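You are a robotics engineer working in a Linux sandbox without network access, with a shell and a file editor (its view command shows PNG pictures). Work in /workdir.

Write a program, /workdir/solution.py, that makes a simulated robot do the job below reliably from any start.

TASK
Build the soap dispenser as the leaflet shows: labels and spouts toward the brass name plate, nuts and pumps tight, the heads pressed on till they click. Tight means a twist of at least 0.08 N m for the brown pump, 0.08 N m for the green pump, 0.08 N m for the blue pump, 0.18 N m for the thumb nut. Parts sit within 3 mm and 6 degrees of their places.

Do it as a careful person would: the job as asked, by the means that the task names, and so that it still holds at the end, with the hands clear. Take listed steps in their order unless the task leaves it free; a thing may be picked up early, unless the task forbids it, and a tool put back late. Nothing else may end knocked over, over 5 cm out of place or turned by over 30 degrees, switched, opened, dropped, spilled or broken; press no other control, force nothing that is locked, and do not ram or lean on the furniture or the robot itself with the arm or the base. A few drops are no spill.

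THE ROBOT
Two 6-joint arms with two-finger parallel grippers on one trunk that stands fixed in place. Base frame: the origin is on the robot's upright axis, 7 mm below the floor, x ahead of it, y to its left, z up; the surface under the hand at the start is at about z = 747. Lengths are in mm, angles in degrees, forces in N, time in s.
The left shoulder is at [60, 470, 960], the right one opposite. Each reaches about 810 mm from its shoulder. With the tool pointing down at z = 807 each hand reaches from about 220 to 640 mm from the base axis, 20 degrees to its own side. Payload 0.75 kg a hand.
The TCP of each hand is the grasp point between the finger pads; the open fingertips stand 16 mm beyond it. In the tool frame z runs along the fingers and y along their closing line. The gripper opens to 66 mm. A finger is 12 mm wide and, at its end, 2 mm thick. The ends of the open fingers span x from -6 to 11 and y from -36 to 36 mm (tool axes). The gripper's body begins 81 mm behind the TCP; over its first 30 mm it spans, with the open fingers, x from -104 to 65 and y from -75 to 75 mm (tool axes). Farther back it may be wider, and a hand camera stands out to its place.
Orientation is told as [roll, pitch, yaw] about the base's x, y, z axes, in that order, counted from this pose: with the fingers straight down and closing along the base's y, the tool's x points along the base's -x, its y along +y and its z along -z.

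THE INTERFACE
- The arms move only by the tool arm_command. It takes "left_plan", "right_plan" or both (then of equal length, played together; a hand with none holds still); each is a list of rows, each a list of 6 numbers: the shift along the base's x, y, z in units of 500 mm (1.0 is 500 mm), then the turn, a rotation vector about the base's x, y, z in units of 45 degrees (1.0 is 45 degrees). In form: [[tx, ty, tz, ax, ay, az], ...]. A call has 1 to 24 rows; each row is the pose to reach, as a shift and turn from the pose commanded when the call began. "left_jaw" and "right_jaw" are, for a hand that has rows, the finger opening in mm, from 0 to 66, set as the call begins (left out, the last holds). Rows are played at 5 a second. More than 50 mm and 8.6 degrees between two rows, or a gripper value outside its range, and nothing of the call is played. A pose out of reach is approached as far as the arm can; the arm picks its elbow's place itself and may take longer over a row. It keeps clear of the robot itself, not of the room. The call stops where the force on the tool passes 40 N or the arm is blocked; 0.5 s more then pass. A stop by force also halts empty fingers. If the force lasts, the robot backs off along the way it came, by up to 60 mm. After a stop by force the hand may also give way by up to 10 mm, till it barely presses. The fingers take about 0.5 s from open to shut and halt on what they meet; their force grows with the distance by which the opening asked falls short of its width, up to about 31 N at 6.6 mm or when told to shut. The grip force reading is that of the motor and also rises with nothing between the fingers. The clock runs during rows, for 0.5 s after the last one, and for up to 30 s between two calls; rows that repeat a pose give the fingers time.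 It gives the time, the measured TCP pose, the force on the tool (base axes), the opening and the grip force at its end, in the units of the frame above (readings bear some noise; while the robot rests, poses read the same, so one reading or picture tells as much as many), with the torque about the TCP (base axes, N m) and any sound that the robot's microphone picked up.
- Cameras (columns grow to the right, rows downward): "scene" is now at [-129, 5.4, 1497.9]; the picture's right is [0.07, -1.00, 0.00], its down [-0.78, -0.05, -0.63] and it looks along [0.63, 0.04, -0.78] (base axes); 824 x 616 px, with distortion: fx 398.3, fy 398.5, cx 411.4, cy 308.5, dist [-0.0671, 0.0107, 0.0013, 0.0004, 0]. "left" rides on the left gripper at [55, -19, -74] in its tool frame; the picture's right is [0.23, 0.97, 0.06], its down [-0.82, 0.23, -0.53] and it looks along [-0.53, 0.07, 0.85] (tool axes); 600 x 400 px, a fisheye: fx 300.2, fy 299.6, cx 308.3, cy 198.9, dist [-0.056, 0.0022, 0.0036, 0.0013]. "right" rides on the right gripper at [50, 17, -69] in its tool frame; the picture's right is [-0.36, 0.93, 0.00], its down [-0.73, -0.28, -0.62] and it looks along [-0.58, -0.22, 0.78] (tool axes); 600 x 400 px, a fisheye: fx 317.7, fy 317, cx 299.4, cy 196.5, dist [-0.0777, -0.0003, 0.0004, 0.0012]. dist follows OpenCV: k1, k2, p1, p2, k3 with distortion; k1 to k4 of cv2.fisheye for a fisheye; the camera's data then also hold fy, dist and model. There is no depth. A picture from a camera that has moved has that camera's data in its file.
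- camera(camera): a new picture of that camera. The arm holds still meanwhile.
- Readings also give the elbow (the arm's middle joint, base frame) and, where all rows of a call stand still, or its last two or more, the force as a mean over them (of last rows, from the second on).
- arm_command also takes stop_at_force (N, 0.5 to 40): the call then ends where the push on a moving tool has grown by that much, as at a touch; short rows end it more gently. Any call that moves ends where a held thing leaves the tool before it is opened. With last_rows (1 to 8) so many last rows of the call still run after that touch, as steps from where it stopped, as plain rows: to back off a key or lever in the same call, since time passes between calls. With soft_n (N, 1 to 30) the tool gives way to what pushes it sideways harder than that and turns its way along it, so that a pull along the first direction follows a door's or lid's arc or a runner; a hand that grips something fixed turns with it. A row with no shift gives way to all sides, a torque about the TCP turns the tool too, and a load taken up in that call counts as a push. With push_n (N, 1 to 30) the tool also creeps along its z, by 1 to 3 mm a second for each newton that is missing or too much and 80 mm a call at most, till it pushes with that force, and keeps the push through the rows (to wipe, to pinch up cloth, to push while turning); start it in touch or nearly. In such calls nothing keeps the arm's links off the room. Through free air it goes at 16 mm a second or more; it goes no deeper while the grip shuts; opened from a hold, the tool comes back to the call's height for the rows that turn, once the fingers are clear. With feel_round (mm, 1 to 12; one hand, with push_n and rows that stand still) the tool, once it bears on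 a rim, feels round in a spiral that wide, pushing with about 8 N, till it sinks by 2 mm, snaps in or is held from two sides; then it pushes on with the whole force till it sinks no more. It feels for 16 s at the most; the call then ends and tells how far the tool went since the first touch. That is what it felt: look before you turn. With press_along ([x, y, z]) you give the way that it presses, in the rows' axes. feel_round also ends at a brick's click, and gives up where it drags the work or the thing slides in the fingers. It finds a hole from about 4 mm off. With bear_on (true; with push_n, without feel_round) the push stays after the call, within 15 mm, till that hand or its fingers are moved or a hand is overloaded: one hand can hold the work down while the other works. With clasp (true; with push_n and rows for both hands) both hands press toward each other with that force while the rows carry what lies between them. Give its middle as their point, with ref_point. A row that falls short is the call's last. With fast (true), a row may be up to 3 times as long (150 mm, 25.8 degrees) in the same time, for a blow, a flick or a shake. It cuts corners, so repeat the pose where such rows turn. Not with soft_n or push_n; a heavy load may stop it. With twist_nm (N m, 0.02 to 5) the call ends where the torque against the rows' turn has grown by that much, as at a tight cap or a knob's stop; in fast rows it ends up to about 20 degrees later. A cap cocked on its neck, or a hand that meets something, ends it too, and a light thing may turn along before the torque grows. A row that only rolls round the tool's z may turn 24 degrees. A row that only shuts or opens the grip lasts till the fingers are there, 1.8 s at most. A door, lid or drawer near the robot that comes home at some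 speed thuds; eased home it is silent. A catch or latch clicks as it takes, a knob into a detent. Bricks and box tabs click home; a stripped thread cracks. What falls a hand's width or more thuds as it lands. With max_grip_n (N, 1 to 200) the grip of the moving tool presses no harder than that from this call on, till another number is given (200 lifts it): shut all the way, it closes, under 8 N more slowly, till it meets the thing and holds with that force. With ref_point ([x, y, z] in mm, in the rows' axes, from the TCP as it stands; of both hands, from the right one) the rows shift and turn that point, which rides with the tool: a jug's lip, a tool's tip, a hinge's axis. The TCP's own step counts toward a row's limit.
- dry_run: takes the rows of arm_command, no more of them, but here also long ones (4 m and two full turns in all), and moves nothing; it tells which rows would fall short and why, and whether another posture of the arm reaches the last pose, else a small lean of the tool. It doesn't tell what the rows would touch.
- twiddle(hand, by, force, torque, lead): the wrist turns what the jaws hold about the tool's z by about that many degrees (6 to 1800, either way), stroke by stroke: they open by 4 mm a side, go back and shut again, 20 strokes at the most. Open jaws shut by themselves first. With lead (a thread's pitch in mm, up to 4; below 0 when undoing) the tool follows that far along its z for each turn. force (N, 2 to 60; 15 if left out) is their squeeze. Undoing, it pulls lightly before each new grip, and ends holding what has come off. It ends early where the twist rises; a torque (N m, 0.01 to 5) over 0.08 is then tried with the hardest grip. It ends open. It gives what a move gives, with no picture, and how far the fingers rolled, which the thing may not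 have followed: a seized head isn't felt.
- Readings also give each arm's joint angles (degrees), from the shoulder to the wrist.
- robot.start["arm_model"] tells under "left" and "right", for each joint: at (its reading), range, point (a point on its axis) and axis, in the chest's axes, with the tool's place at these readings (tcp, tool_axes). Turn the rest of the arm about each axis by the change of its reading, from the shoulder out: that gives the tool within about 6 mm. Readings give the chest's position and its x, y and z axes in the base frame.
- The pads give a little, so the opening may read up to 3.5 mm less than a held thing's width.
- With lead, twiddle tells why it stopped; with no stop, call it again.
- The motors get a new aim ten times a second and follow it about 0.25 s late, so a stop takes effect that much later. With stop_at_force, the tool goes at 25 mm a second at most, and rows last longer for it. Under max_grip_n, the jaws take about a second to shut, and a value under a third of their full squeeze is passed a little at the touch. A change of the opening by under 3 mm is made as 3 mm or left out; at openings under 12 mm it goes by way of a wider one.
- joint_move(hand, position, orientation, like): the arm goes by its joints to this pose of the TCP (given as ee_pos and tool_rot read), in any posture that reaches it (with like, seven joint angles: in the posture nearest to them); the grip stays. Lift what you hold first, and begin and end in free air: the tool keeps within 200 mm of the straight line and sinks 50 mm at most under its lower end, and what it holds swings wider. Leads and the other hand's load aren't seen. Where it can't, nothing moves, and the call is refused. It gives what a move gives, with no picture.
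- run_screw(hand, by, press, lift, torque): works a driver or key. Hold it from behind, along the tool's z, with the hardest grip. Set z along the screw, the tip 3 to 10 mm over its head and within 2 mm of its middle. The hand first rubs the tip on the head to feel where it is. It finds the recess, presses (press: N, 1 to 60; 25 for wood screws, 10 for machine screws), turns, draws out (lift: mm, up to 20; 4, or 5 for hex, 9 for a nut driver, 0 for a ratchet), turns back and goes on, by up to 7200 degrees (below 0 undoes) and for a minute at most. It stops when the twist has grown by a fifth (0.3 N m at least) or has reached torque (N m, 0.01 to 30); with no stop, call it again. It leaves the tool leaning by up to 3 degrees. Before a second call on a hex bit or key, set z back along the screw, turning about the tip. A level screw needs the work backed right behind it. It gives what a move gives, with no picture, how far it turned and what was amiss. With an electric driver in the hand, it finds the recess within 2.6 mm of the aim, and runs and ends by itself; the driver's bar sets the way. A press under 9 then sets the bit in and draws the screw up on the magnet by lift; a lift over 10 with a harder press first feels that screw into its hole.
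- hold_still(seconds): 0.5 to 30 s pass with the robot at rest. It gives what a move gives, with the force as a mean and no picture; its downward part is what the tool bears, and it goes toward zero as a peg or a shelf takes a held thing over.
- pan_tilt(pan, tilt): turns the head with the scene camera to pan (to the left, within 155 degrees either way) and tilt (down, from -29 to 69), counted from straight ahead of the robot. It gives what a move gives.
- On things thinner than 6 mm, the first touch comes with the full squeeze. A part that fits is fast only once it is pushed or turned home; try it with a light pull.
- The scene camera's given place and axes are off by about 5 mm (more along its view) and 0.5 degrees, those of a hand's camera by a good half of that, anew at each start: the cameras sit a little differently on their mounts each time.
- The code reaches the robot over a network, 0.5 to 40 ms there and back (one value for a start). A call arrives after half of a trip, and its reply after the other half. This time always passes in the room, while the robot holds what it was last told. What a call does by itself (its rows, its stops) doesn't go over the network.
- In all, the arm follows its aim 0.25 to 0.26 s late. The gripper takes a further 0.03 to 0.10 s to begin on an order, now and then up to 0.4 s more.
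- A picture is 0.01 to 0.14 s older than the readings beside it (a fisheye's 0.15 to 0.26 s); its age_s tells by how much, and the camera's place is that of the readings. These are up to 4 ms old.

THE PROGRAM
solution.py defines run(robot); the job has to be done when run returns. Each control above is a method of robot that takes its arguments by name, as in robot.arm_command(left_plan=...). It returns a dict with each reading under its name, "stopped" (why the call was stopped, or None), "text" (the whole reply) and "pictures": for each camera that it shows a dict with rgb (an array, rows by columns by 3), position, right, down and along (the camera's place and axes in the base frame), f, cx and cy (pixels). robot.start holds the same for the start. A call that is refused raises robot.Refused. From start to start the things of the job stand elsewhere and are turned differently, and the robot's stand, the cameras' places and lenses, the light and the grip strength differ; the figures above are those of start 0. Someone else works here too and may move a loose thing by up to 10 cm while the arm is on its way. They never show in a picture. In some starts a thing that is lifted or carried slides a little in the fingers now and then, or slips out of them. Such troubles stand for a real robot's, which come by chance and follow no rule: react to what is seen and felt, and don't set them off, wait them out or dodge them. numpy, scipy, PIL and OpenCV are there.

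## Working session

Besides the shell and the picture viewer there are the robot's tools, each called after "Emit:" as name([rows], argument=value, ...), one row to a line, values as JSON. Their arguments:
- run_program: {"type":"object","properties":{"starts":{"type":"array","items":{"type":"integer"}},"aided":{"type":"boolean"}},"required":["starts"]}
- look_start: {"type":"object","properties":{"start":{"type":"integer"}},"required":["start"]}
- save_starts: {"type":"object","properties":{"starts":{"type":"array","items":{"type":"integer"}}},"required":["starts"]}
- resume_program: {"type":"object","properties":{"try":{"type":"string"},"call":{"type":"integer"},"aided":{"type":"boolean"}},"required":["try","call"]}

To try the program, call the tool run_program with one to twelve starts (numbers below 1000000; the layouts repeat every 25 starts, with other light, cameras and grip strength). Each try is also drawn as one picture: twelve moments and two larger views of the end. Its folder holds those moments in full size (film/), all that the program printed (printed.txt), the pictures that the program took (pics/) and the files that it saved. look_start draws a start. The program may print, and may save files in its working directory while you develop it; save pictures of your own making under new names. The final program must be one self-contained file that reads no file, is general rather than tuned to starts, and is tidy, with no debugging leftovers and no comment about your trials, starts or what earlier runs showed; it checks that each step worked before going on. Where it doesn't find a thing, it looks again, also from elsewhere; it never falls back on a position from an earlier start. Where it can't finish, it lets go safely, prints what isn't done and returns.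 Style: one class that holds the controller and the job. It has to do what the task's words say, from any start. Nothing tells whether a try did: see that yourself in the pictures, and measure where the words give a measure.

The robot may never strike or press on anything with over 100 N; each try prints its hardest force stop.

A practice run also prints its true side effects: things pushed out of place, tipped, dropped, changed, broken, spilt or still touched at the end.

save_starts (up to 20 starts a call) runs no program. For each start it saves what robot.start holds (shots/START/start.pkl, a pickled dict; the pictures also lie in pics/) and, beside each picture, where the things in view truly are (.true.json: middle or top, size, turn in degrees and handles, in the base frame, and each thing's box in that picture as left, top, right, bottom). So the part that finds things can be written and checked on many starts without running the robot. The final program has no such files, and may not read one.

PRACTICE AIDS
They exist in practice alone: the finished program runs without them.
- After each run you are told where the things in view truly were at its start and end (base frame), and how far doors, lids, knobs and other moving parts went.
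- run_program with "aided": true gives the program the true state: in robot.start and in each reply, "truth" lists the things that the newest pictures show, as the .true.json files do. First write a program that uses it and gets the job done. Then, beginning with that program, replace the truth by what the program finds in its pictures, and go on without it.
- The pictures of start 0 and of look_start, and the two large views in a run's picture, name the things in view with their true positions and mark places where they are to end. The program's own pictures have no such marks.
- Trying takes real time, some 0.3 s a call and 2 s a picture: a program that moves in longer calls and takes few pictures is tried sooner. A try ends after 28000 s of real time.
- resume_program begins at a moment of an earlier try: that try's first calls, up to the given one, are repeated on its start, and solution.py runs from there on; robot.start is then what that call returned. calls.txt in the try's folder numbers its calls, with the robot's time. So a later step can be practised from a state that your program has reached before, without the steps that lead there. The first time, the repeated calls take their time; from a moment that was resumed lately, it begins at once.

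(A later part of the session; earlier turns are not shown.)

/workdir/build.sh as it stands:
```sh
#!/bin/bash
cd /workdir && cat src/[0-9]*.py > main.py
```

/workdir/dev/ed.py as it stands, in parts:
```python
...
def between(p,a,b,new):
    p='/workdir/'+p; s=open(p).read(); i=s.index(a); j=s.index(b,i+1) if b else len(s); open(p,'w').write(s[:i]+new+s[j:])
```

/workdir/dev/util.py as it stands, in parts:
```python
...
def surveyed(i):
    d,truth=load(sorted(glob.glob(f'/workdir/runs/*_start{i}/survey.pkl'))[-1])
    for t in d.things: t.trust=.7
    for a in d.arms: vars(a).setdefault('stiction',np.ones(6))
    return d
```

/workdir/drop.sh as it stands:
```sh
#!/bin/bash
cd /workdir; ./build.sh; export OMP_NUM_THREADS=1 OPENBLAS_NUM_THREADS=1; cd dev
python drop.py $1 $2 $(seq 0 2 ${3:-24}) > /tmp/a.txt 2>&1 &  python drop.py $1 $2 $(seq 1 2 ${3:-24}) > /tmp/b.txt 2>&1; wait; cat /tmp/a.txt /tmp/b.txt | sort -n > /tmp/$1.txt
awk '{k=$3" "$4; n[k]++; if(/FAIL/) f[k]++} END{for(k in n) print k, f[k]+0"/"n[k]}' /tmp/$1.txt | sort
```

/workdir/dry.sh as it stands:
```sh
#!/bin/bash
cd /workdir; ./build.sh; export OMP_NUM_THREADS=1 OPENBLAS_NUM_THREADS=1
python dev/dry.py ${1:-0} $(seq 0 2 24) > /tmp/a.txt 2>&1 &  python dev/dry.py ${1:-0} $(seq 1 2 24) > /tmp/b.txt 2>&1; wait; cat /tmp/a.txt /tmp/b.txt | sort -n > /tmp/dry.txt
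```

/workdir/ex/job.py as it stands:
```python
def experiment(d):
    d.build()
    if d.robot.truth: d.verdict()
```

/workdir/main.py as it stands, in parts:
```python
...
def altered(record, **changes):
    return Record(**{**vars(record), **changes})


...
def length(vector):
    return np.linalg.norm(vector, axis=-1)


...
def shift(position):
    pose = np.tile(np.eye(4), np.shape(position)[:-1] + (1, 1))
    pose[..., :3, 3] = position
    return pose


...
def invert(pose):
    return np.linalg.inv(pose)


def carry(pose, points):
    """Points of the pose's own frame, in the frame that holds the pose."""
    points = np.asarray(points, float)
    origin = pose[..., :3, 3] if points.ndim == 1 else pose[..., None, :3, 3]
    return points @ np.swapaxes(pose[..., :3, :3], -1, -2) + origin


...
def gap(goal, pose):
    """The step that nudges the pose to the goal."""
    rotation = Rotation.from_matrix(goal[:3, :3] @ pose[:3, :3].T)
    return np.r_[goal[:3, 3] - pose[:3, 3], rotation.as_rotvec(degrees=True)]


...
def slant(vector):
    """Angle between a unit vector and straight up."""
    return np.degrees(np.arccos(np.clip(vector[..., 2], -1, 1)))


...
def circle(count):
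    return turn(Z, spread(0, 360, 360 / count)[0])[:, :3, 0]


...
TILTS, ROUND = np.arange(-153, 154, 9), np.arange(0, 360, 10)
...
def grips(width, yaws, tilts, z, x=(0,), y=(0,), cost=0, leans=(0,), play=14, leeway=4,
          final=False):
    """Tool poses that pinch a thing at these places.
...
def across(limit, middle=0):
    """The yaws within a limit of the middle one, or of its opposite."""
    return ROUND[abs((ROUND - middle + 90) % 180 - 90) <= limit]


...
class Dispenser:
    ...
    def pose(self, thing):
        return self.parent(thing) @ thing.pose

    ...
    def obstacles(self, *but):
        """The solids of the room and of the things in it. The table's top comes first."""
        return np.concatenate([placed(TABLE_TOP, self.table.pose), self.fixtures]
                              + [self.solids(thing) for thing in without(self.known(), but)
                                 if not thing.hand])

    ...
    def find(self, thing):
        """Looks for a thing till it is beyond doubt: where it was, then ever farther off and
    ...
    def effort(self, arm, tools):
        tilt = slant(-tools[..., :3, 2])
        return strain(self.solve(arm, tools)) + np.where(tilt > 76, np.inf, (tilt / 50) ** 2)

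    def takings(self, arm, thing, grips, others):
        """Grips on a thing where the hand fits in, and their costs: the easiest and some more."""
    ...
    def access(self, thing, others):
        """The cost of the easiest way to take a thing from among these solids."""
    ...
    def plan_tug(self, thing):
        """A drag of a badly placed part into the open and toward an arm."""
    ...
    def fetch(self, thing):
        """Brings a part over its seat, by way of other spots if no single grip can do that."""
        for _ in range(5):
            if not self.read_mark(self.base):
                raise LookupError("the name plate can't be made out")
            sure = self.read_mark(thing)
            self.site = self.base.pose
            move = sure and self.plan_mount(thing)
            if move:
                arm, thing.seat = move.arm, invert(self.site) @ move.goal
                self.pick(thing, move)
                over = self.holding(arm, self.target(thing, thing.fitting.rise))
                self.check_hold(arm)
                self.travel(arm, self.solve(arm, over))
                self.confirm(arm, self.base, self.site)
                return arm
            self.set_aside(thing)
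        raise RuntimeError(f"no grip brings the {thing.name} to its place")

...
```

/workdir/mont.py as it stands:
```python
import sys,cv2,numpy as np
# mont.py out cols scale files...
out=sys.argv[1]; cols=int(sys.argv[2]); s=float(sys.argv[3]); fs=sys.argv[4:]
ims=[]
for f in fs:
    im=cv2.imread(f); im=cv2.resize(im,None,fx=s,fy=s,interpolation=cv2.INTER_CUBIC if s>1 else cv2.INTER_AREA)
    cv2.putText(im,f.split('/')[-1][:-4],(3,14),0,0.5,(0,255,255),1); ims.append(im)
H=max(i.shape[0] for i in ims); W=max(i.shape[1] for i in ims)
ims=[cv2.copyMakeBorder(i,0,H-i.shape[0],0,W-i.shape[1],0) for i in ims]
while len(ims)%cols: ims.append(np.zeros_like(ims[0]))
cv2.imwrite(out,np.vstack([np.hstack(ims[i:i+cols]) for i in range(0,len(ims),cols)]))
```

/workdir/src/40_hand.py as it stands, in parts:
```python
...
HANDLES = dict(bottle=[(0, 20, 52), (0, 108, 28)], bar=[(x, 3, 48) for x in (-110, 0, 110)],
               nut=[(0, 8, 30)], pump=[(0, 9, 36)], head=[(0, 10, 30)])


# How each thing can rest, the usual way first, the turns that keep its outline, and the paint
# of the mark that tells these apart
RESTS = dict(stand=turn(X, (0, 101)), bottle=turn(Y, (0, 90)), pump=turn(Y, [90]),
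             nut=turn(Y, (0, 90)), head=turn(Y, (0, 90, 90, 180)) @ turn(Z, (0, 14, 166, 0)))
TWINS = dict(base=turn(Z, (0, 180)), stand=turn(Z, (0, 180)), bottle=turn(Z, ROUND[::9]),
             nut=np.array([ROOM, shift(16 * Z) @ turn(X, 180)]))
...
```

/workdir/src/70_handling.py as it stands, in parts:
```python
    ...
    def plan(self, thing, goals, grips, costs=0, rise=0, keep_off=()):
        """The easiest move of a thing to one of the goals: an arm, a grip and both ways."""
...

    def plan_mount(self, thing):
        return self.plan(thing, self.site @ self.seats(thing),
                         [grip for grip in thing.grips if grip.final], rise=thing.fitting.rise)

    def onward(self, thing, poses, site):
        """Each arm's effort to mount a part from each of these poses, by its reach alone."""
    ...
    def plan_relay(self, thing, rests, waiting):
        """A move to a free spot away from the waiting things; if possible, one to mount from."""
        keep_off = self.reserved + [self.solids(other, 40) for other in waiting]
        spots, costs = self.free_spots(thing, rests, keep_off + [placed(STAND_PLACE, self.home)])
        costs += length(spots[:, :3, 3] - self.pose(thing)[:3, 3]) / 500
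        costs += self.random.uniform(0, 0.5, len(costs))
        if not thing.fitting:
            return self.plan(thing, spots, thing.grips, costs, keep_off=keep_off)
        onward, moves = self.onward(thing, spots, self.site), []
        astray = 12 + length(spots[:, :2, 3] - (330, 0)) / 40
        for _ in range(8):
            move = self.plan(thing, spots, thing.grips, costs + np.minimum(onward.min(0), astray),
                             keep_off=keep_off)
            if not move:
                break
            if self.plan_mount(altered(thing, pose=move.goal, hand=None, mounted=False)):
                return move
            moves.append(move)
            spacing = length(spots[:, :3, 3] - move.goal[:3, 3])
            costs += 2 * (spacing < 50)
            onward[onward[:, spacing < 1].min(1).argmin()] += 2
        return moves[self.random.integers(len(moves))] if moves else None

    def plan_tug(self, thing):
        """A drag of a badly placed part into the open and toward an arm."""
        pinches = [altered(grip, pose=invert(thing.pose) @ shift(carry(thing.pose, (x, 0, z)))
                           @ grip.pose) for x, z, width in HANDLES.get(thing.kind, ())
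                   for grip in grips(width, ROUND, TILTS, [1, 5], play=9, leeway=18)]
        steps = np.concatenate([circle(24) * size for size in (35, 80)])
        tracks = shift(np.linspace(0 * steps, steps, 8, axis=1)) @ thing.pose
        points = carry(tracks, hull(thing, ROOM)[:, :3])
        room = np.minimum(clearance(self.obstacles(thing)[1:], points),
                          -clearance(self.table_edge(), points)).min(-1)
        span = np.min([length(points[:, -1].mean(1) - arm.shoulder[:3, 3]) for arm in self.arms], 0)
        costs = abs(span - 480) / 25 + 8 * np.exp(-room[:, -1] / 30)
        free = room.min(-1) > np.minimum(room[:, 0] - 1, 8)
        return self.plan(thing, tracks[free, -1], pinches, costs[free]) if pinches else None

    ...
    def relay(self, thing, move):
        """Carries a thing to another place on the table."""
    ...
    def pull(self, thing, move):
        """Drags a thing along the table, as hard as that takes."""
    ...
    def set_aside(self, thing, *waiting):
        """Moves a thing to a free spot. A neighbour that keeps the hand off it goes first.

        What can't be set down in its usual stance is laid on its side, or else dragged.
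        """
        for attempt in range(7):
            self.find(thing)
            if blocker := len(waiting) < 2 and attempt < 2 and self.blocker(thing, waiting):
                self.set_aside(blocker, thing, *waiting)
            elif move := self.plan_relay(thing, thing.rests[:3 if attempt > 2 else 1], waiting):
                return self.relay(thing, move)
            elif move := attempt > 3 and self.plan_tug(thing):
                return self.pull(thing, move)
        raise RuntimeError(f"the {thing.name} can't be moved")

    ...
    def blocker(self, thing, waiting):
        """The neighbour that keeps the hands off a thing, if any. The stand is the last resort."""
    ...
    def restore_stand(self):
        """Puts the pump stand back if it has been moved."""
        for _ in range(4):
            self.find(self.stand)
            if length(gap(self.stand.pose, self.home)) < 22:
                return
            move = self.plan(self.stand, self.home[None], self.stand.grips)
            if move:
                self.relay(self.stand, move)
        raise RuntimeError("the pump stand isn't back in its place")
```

```bash
cd /workdir && ./dry.sh; cut -c1-200 /tmp/dry.txt
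```

```text
0 OK cpu 11 moves 17 rows 3169 site-116[0 0]0.4 st:r2.9 2N:r3.4 st:r1.0 rB:l1.0 gB:l0.7 bB:l1.0 bar:l1.8 1N:r3.1 2N:l3.5 rP:r3.7 gP:r3.5 bP:l5.1 bP:l3.4 rH:l1.1 gH:r2.6 gH:l1.0 bH:r3.3
1 OK cpu 17 moves 19 rows 3066 site0[-120  -45]3.4 1N:r1.9 st:r5.9 gP:r5.9 st:r2.0 base:l1.2 site0[-45 -15]1.6 base:l0.9 site0[0 0]0.1 rB:l0.7 gB:l0.7 bB:l1.3 bar:l1.5 1N:r2.2 2N:l4.8 rP:r6.5 gP:r8.3 
2 OK cpu 14 moves 20 rows 3522 site-116[-15  90]2.8 st:r6.4 bP:r7.0 st:r2.6 base:l1.3 site-116[0 0]0.8 rB:l4.0 rB:l0.7 gB:l0.9 bB:l0.9 bar:l1.9 1N:r1.9 2N:r2.9 2N:l3.3 rP:r8.4 rP:r3.7 gP:r4.9 bP:r3.7 
3 OK cpu 17 moves 19 rows 3186 site-116[ 30 165]2.9 base:l0.7 site116[-45  30]1.8 base:l1.1 site-116[0 0]0.2 rB:l1.0 gB:l0.6 bB:l0.8 bar:l2.2 1N:l1.6 2N:r3.1 2N:l2.8 rP:r4.8 rP:l3.8 gP:l4.1 bP:r5.7 bP
4 OK cpu 11 moves 17 rows 3052 site-116[-15 -30]2.4 st:r5.1 rP:r5.4 bH:r6.3 st:r1.1 base:r0.8 site-116[0 0]0.3 rB:l0.9 gB:l0.8 bB:l0.8 bar:l1.5 1N:r1.8 2N:l2.0 rP:r3.8 gP:r8.3 bP:r4.2 rH:r0.9 gH:r1.1 
5 OK cpu 15 moves 19 rows 3316 site0[-75  30]2.7 1N:r2.2 st:r4.3 rP:r4.2 st:r1.3 base:r1.2 site-116[0 0]0.7 rB:l0.8 gB:l0.9 bB:l1.8 bB:l1.0 bar:l1.6 1N:r2.1 2N:l4.8 rP:r3.5 gP:r9.3 bP:r3.8 rH:r3.8 rH:
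6 OK cpu 20 moves 21 rows 3453 site116[-60  90]2.4 rP:r13.3 st:r3.1 bP:r5.7 st:r0.8 base:r0.9 site116[-30  30]1.8 base:r1.0 site-116[0 0]0.1 rB:l1.0 gB:l0.8 bB:l0.8 bar:l1.9 1N:r2.5 2N:l1.8 rP:l3.5 gP
7 OK cpu 19 moves 18 rows 3128 site0[ -30 -105]5.8 gP:r6.4 base:r1.6 site0[-15 -45]4.2 base:r1.1 site-116[0 0]2.3 rB:r0.8 gB:l3.1 gB:r2.0 bB:l2.8 bB:r1.3 bar:l3.9 bar:r3.1 1N:r1.6 2N:r1.6 rP:r4.1 gP:r
8 OK cpu 23 moves 20 rows 3544 site0[-60 195]4.4 rB:l1.7 base:r1.6 site0[-30 120]2.5 base:l1.4 site-116[-30  45]1.8 base:l1.1 site116[0 0]0.1 rB:l0.8 gB:l0.8 bB:l0.8 bar:l1.7 1N:r2.4 2N:r4.0 2N:l5.4 r
9 OK cpu 17 moves 18 rows 3088 site116[ -60 -120]3.5 rP:l4.8 base:l0.8 site-116[-30  30]1.8 2N:l2.3 base:l1.0 site-116[0 0]0.1 rB:l0.8 gB:l0.7 bB:l0.7 bar:l1.9 1N:l3.7 2N:l1.8 rP:l3.8 gP:r3.8 bP:r8.9 
10 OK cpu 13 moves 16 rows 3032 site0[-75  45]2.3 base:l1.2 site-116[0 0]0.2 rB:l0.8 gB:l0.7 bB:l0.8 bar:l9.4 1N:r4.6 2N:r7.5 2N:l4.2 rP:l4.9 rP:l3.3 gP:r5.4 bP:r4.2 rH:r4.5 rH:l2.9 gH:r1.4 bH:l4.0
11 OK cpu 23 moves 22 rows 3390 site-116[-45  30]4.9 2N:r2.2 base:r0.9 site116[0 0]2.1 rB:r1.5 gB:l4.9 gB:r1.0 bB:r8.6 bB:r3.5 bar:l9.4 bar:l9.8 bar:l6.3 bar:r4.2 1N:l4.2 1N:l3.4 2N:r1.5 gP:r4.7 rP:r4
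12 OK cpu 22 moves 24 rows 3896 site0[-90  90]4.6 gB:l1.8 st:r5.2 rP:r5.0 rH:r8.1 bH:l2.5 st:r1.0 base:l2.2 site0[-30  60]2.0 base:l1.3 site116[0 0]0.1 rB:l0.8 gB:l0.9 bB:l0.8 bar:l1.8 1N:r2.6 2N:r3.6
13 OK cpu 15 moves 19 rows 3236 site116[-120   30]2.8 st:r7.5 rP:r6.2 st:r5.1 base:l1.8 site116[-45  15]2.0 base:l0.9 site-116[0 0]0.1 rB:l0.9 gB:l0.8 bB:l0.8 bar:l1.6 1N:r1.7 2N:r2.9 2N:l4.3 rP:r3.5 
14 OK cpu 14 moves 20 rows 3411 site116[-90  45]2.9 st:r3.6 rP:r6.8 gB:l2.8 gP:l8.4 bP:l5.6 st:r1.1 base:l1.5 site-116[0 0]1.1 rB:l0.9 gB:l0.8 bB:l0.9 bar:l2.0 1N:l1.9 2N:r4.2 rP:l5.2 gP:l3.2 bP:l4.1 
15 OK cpu 18 moves 17 rows 2845 site0[-165   30]3.6 base:r1.9 site0[-45  45]2.2 base:l1.3 site116[0 0]0.2 rB:l0.8 gB:l1.8 gB:l0.7 bB:l1.3 bar:l1.6 1N:l5.1 2N:r4.3 rP:r3.4 gP:r3.3 bP:r9.7 rH:r1.0 gH:r1
16 OK cpu 14 moves 21 rows 3538 site-116[-75  30]2.7 rP:r7.2 st:r5.1 gP:r4.5 st:r0.8 base:l1.4 site116[0 0]0.8 rB:l4.5 rB:l0.7 gB:l1.9 bB:l3.1 bB:l0.7 bar:l1.9 1N:r2.5 2N:l2.9 rP:r3.5 gP:r3.8 bP:r4.7 
17 OK cpu 24 moves 21 rows 3514 site-116[ 90 225]4.8 gB:l1.7 base:l0.9 site-116[ 75 180]3.2 base:l0.8 site-116[30 30]1.8 base:l0.7 site-116[0 0]0.1 rB:l0.7 gB:l0.8 bB:l0.7 bar:l1.7 1N:r3.3 2N:r4.0 2N:
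18 OK cpu 19 moves 20 rows 3332 site-116[-75 -90]4.8 st:r3.9 bP:r4.8 st:r1.9 base:l1.0 site-116[-15 -45]3.8 base:l0.8 site-116[0 0]2.3 rB:r1.0 gB:l3.5 bB:l6.8 bB:r1.0 bar:l3.5 1N:r1.9 2N:r2.4 rP:r4.4 
19 OK cpu 15 moves 20 rows 3203 site116[-150  -60]3.9 rP:r7.8 st:r3.8 gP:r4.6 st:r0.8 base:r1.8 site0[-30 -30]2.8 base:r1.1 site-116[0 0]0.2 rB:l1.1 gB:l1.0 bB:l3.4 bB:r3.4 bar:l2.2 1N:r4.1 2N:r1.7 rP
20 OK cpu 10 moves 13 rows 2553 site116[-75  45]2.7 base:l1.3 site-116[0 0]0.2 rB:l0.9 gB:l0.7 bB:l0.8 bar:l2.2 1N:r3.4 2N:l3.6 rP:l4.2 gP:r3.6 bP:l3.5 rH:l1.4 gH:l0.8 bH:l4.6
21 FAIL cpu 36 moves 8 rows 1203 site0[-150  -30]2.8 base:l1.5 site0[-75 -15]2.1 base:l1.1 site116[0 0]0.2 rB:l1.2 gB:l1.2 bB:l1.3 bar:l1.6 1N:r1.7 2N:r3.0 TROUBLE(the brown pump can't be moved) TROUB
22 OK cpu 21 moves 23 rows 3922 site-116[-210    0]7.0 st:r4.9 rP:r7.8 gP:r7.4 rH:l3.3 st:r2.8 base:l3.8 site-116[-120   75]4.9 gP:r5.0 base:l1.8 site0[ 0 45]2.5 base:l1.1 site-116[0 0]0.1 rB:l0.7 gB:
23 OK cpu 23 moves 24 rows 3972 site116[ 15 285]7.1 rB:l2.5 bB:l3.2 base:r2.1 site-116[ 45 195]4.0 base:l1.0 site116[ 15 120]3.2 base:l1.0 site0[0 0]1.7 rB:l0.8 gB:l2.5 bB:l0.7 bar:l1.7 1N:r3.5 1N:l3.
24 OK cpu 15 moves 16 rows 2794 site-116[ -30 -150]4.9 rH:r2.8 base:r1.9 site-116[-15 -60]3.0 base:r1.0 site-116[0 0]1.2 rB:l3.7 rB:r1.4 gB:l4.5 bB:l1.8 bar:l3.3 1N:l1.7 2N:r1.8 rP:r4.8 gP:r4.8 bP:r3.
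```

```bash
cd /workdir && grep FAIL /tmp/dry.txt; cp /tmp/top21.png v/a.png
```

```text
21 FAIL cpu 36 moves 8 rows 1203 site0[-150  -30]2.8 base:l1.5 site0[-75 -15]2.1 base:l1.1 site116[0 0]0.2 rB:l1.2 gB:l1.2 bB:l1.3 bar:l1.6 1N:r1.7 2N:r3.0 TROUBLE(the brown pump can't be moved) TROUBLE(the brown pump can't be moved) TROUBLE(the brown pump can't be moved) TROUBLE(the brown pump can't be moved) TROUBLE(the brown pump can't be moved) TROUBLE(the brown pump can't be moved) TROUBLE(the brown pump can't be moved) TROUBLE(the brown pump c
```

View /workdir/v/a.png

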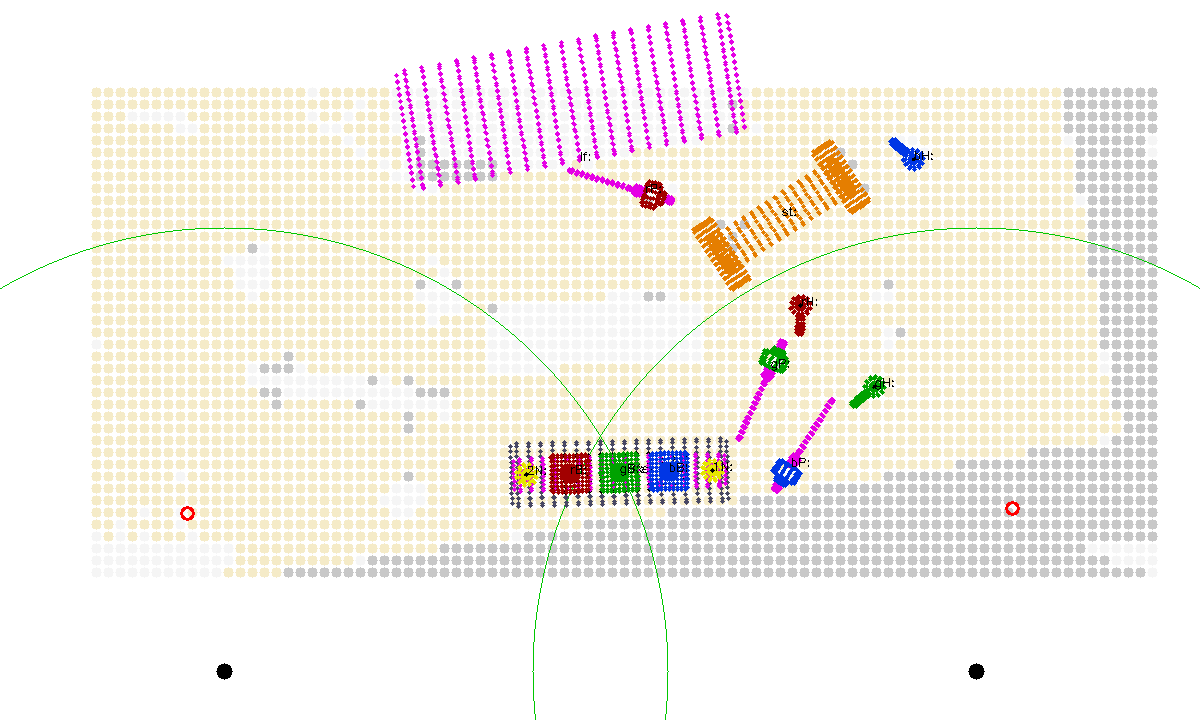

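```bash
cd /workdir/dev && cat > t48.py <<'E'
from dry import *
d=surveyed(21); d.__class__=Dry; d.out=[]; d.looks=d.rows=d.moves=0; d.site=d.base.pose
t=d.pumps[0]; d.find(t); print(t.pose)
for nm,oth in (('all',d.obstacles(t)),('no stand',d.obstacles(t,d.stand))):
  for name,G in [('std',t.grips),('collar30',grips(32,across(30),TILTS,[9],play=9)),('collar40',grips(32,across(40),TILTS,[9],play=8)),('neck',grips(11,across(40),TILTS,[-8])),('tube',grips(4,across(40),TILTS,[-30,-45])),('stem',grips(8,across(40),TILTS,[31])),
     ('pinch',[altered(grip, pose=invert(t.pose) @ shift(carry(t.pose, (0, 0, 9))) @ grip.pose) for grip in grips(36, ROUND, TILTS, [1, 5], play=9, leeway=18)])]:
    g,c=d.takings(d.arms[1],t,G,oth)
    tools=t.pose@np.array([x.pose for x in G]); e=d.effort(d.arms[1],tools)
    print(nm,name,np.isfinite(e).sum(),len(g),c[:3],[ (round(slant(-(t.pose@x.pose)[:3,2])),round(90-slant((t.pose@x.pose)[:3,1]))) for x in g[:6]], d.access(altered(t,grips=G),oth))
print(d.plan_tug(t))
E
python t48.py; cd ..; ./lq 043_start71 | grep -n -i -A3 'move brown pump' | head -40 | cut -c1-200; for r in runs/*_start21 runs/*_start46; do echo $r; grep -h -E 'move brown pump|gripped brown pump|VERDICT' $r/dev.txt | cut -c1-150; done
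```

```text
[[  0.     0.96  -0.29 658.9 ]
 [  0.    -0.29  -0.96 -55.98]
 [ -1.     0.    -0.   760.74]
 [  0.     0.     0.     1.  ]]
all std 0 0 [] [] inf
all collar30 6 0 [] [] inf
all collar40 10 0 [] [] inf
all neck 1 0 [] [] inf
all tube 0 0 [] [] inf
all stem 23 0 [] [] inf
all pinch 40 0 [] [] inf
no stand std 0 0 [] [] inf
no stand collar30 6 0 [] [] inf
no stand collar40 10 0 [] [] inf
no stand neck 1 0 [] [] inf
no stand tube 0 0 [] [] inf
no stand stem 23 7 [1.65 1.67 1.69] [(40, 30), (41, 20), (40, -30), (41, -20), (46, -30), (48, -20)] 3.1720317427245135
no stand pinch 40 10 [2.08 2.16 2.28] [(45, 0), (45, 0), (45, 0), (45, 0), (45, 0), (45, 0)] 3.3038327066004483
None
5:[63] move brown pump right 14.1 [ 485. -300. 761.36] 8 40.5 [ 0. 0. 70.]
6-Trouble: the grip missed the brown pump
7-[78] TROUBLE shut < grasp < pick < relay < set_aside < clear_way < place_base
8-[82] site 0.0 [-150. -30. 0.] 2.8 658.6
runs/031_start21
runs/036_start21
[63] move brown pump right 14.1 [ 605.   -450.    760.25] 8 40.6 [ 0.  0. 70.]
[79] move brown pump right 9.0 [ 425.   -510.    760.26] 32 48.5 [ 0.  0. 70.]
[86] gripped brown pump 30.8 [ 0.59  1.09 -0.08 -0.34  0.1   0.14]
[514] move brown pump right 3.2 [333.52  34.94 865.26] 32 40.3 [ 0.  0. 70.]
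[525] gripped brown pump 30.8 [-0.63 -0.44 -0.34 -0.07  0.04 -0.09]
[993] VERDICT 12 done worst [1.89 3.54] gH:[-0.19 -0.69  1.    0.   -3.54]
runs/*_start46grep: runs/*_start46/dev.txt: No such file or directory
```

```bash
cd /workdir && ./e <<'E'
between('src/70_handling.py','    def plan_tug(self, thing):','        steps = np.concatenate([circle(24)','''    def plan_tug(self, thing):
        """A drag of a badly placed part into the open and toward an arm."""
''')
sub('src/70_handling.py','''        return self.plan(thing, tracks[free, -1], pinches, costs[free]) if pinches else None''','''        return self.plan(thing, tracks[free, -1], pinches(thing), costs[free])''')
between('src/70_handling.py','''        for attempt in range(7):
            self.find(thing)
            if blocker''','''        raise RuntimeError(f"the {thing.name} can't be moved")''','''        for attempt in range(9 if thing.fitting else 5):
            self.find(thing)
            taken = thing if attempt < 5 else altered(thing, grips=pinches(thing))
            if blocker := len(waiting) < 2 and attempt % 5 < 2 and self.blocker(taken, waiting):
                self.set_aside(blocker, thing, *waiting)
            elif move := self.plan_relay(thing, thing.rests[:3 if attempt > 2 else 1], waiting):
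                return self.relay(thing, move)
            elif move := attempt > 4 and self.plan_tug(thing):
                return self.pull(thing, move)
''')
sub('src/40_hand.py','''pump=[(0, 9, 36)], head=[(0, 10, 30)])
''','''pump=[(0, 9, 36)], head=[(0, 10, 30)])


def pinches(thing):
    return [altered(grip, pose=invert(thing.pose) @ shift(carry(thing.pose, (x, 0, z))) @ grip.pose)
            for x, z, width in HANDLES[thing.kind]
            for grip in grips(width, ROUND, TILTS, [1, 5], play=9, leeway=18)]
''')
E
./build.sh; python dev/dry.py 0 21 5 6;python dev/dry.py 1 21
```

```text
21 OK cpu 18 moves 20 rows 3185 site0[-150  -30]2.8 base:l1.5 site0[-75 -15]2.1 base:l1.1 site116[0 0]0.2 rB:l1.2 gB:l1.2 bB:l1.3 bar:l1.6 1N:r1.7 2N:r3.0 st:r7.6 rP:r15.3 rP:r3.2 gP:r3.4 bP:r4.7 bP:r3.5 rH:r1.1 gH:r0.7 st:r1.5 bH:r3.3 bH:r0.7 st:r7.7
5 OK cpu 15 moves 19 rows 3316 site0[-75  30]2.7 1N:r2.2 st:r4.3 rP:r4.2 st:r1.3 base:r1.2 site-116[0 0]0.7 rB:l0.8 gB:l0.9 bB:l1.8 bB:l1.0 bar:l1.6 1N:r2.1 2N:l4.8 rP:r3.5 gP:r9.3 bP:r3.8 rH:r3.8 rH:r2.7 gH:l2.7 bH:r3.0
6 OK cpu 19 moves 21 rows 3453 site116[-60  90]2.4 rP:r13.3 st:r3.1 bP:r5.7 st:r0.8 base:r0.9 site116[-30  30]1.8 base:r1.0 site-116[0 0]0.1 rB:l1.0 gB:l0.8 bB:l0.8 bar:l1.9 1N:r2.5 2N:l1.8 rP:l3.5 gP:r6.2 gP:l4.9 bP:r3.7 rH:l1.6 gH:r2.6 gH:l2.4 bH:r2.8 bH:l2.5
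21 OK cpu 19 moves 19 rows 2974 site0[-150  -30]2.9 base:l1.5 site0[-90 -15]2.2 base:l1.1 site-116[0 0]0.2 rB:l1.2 gB:l0.8 bB:l1.4 bar:l1.6 1N:r1.7 2N:r3.0 st:r7.5 rP:r15.3 rP:r3.2 gP:r3.3 bP:r4.5 bP:r3.8 rH:r0.9 gH:r0.7 st:r1.6 bH:r3.1 bH:r0.7 TROUBLE(the pump stand isn't back in its place) TROUBLE(the pump stand isn't back in its place) TROUBLE(the pump stand isn't back in its place) TROUBLE(the pump stand isn't back in its place) TROUBLE(the pum
```

```bash
cd /workdir && python mont.py v/a.png 1 0.7 /tmp/top21.png
```

```text
(no output)
```

View /workdir/v/a.png

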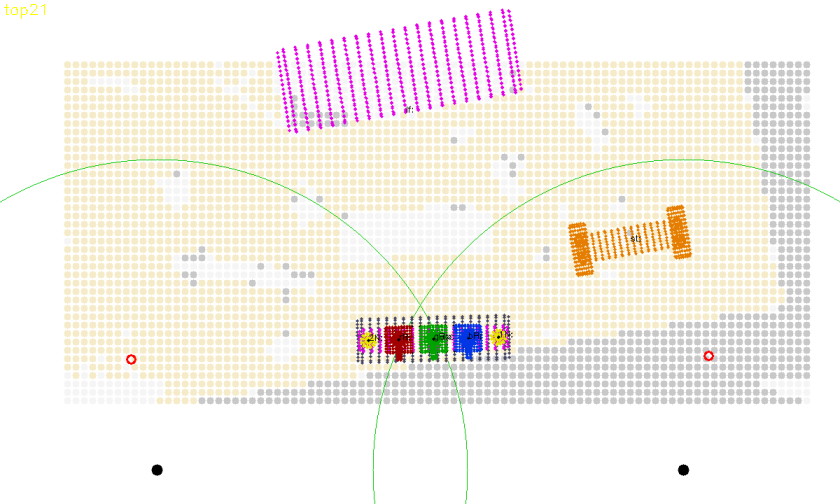

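```bash
cd /workdir && ./e <<'E'
sub('src/70_handling.py','''    def plan_mount(self, thing):
''','''    def plan_mount(self, thing):
        """The move that takes a part to its seat, or the stand back to its place."""
        if not thing.fitting:
            return self.plan(thing, self.home[None], thing.grips)
''')
sub('src/70_handling.py','''        if not thing.fitting:
            return self.plan(thing, spots, thing.grips, costs, keep_off=keep_off)
        onward, moves = self.onward(thing, spots, self.site), []
        astray = 12 + length(spots[:, :2, 3] - (330, 0)) / 40
''','''        onward = self.onward(thing, spots, self.site) if thing.fitting else 0 * costs[None]
        astray, moves = 12 + length(spots[:, :2, 3] - (330, 0)) / 40, []
''')
sub('src/70_handling.py','''        for _ in range(4):
            self.find(self.stand)
            if length(gap(self.stand.pose, self.home)) < 22:
                return
            move = self.plan(self.stand, self.home[None], self.stand.grips)
            if move:
                self.relay(self.stand, move)
''','''        for _ in range(5):
            self.find(self.stand)
            if length(gap(self.stand.pose, self.home)) < 22:
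                return
            if move := self.plan_mount(self.stand):
                self.relay(self.stand, move)
            else:
                self.set_aside(self.stand)
''')
E
./mk.sh ex/job.py; python dev/dry.py 1 21 0 & python dev/dry.py 2 21 12; wait; cp -r src /tmp/src_044
```

```text
21 OK cpu 63 moves 20 rows 3104 site0[-150  -30]2.9 base:l1.4 site0[-90 -15]2.2 base:l1.0 site116[0 0]0.2 rB:l1.0 gB:l0.9 bB:l1.5 bar:l1.6 1N:r1.7 2N:r3.1 st:r7.4 rP:r15.2 rP:r3.2 gP:r3.2 bP:r4.6 bP:r3.6 rH:r0.9 gH:r1.3 st:r1.4 bH:r3.3 bH:r0.6 st:r6.4
21 OK cpu 64 moves 20 rows 3128 site0[-150  -30]2.9 base:l1.5 site0[-90 -15]2.2 base:l1.1 site-116[0 0]0.2 rB:l1.2 gB:l0.8 bB:l1.4 bar:l1.6 1N:r1.7 2N:r3.0 st:r7.5 rP:r15.3 rP:r3.2 gP:r3.3 bP:r4.6 bP:r4.1 rH:r0.8 gH:r0.6 st:r3.9 bH:r2.5 bH:r0.6 st:r7.6
0 OK cpu 47 moves 17 rows 3206 site116[0 0]0.4 st:r2.9 2N:r3.5 st:r0.9 rB:l0.9 gB:l0.8 bB:l1.0 bar:l1.8 1N:r3.2 2N:l3.4 rP:r3.6 gP:r3.4 bP:r5.0 bP:r3.2 rH:l1.2 gH:r2.8 gH:l1.4 bH:r3.3
12 OK cpu 55 moves 24 rows 3869 site0[-90  90]4.6 gB:l1.9 st:r4.1 rP:r5.5 rH:r12.0 bH:l2.3 st:r1.2 base:l2.2 site0[-30  60]1.9 base:l1.2 site116[0 0]0.1 rB:l0.8 gB:l0.9 bB:l0.8 bar:l1.9 1N:r2.6 2N:r3.7 2N:l4.1 rP:r5.2 rP:l4.2 gP:l4.8 gP:l3.4 bP:r4.1 rH:l2.4 gH:r5.2 gH:l2.2 bH:l0.8
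```

```bash
cd /workdir && rm -f /tmp/states*.pkl; (nohup ./drop.sh move bottle,bar,nut,pump,head 24 > /tmp/move_sum.txt 2>&1 &)
```

```text
(no output)
```

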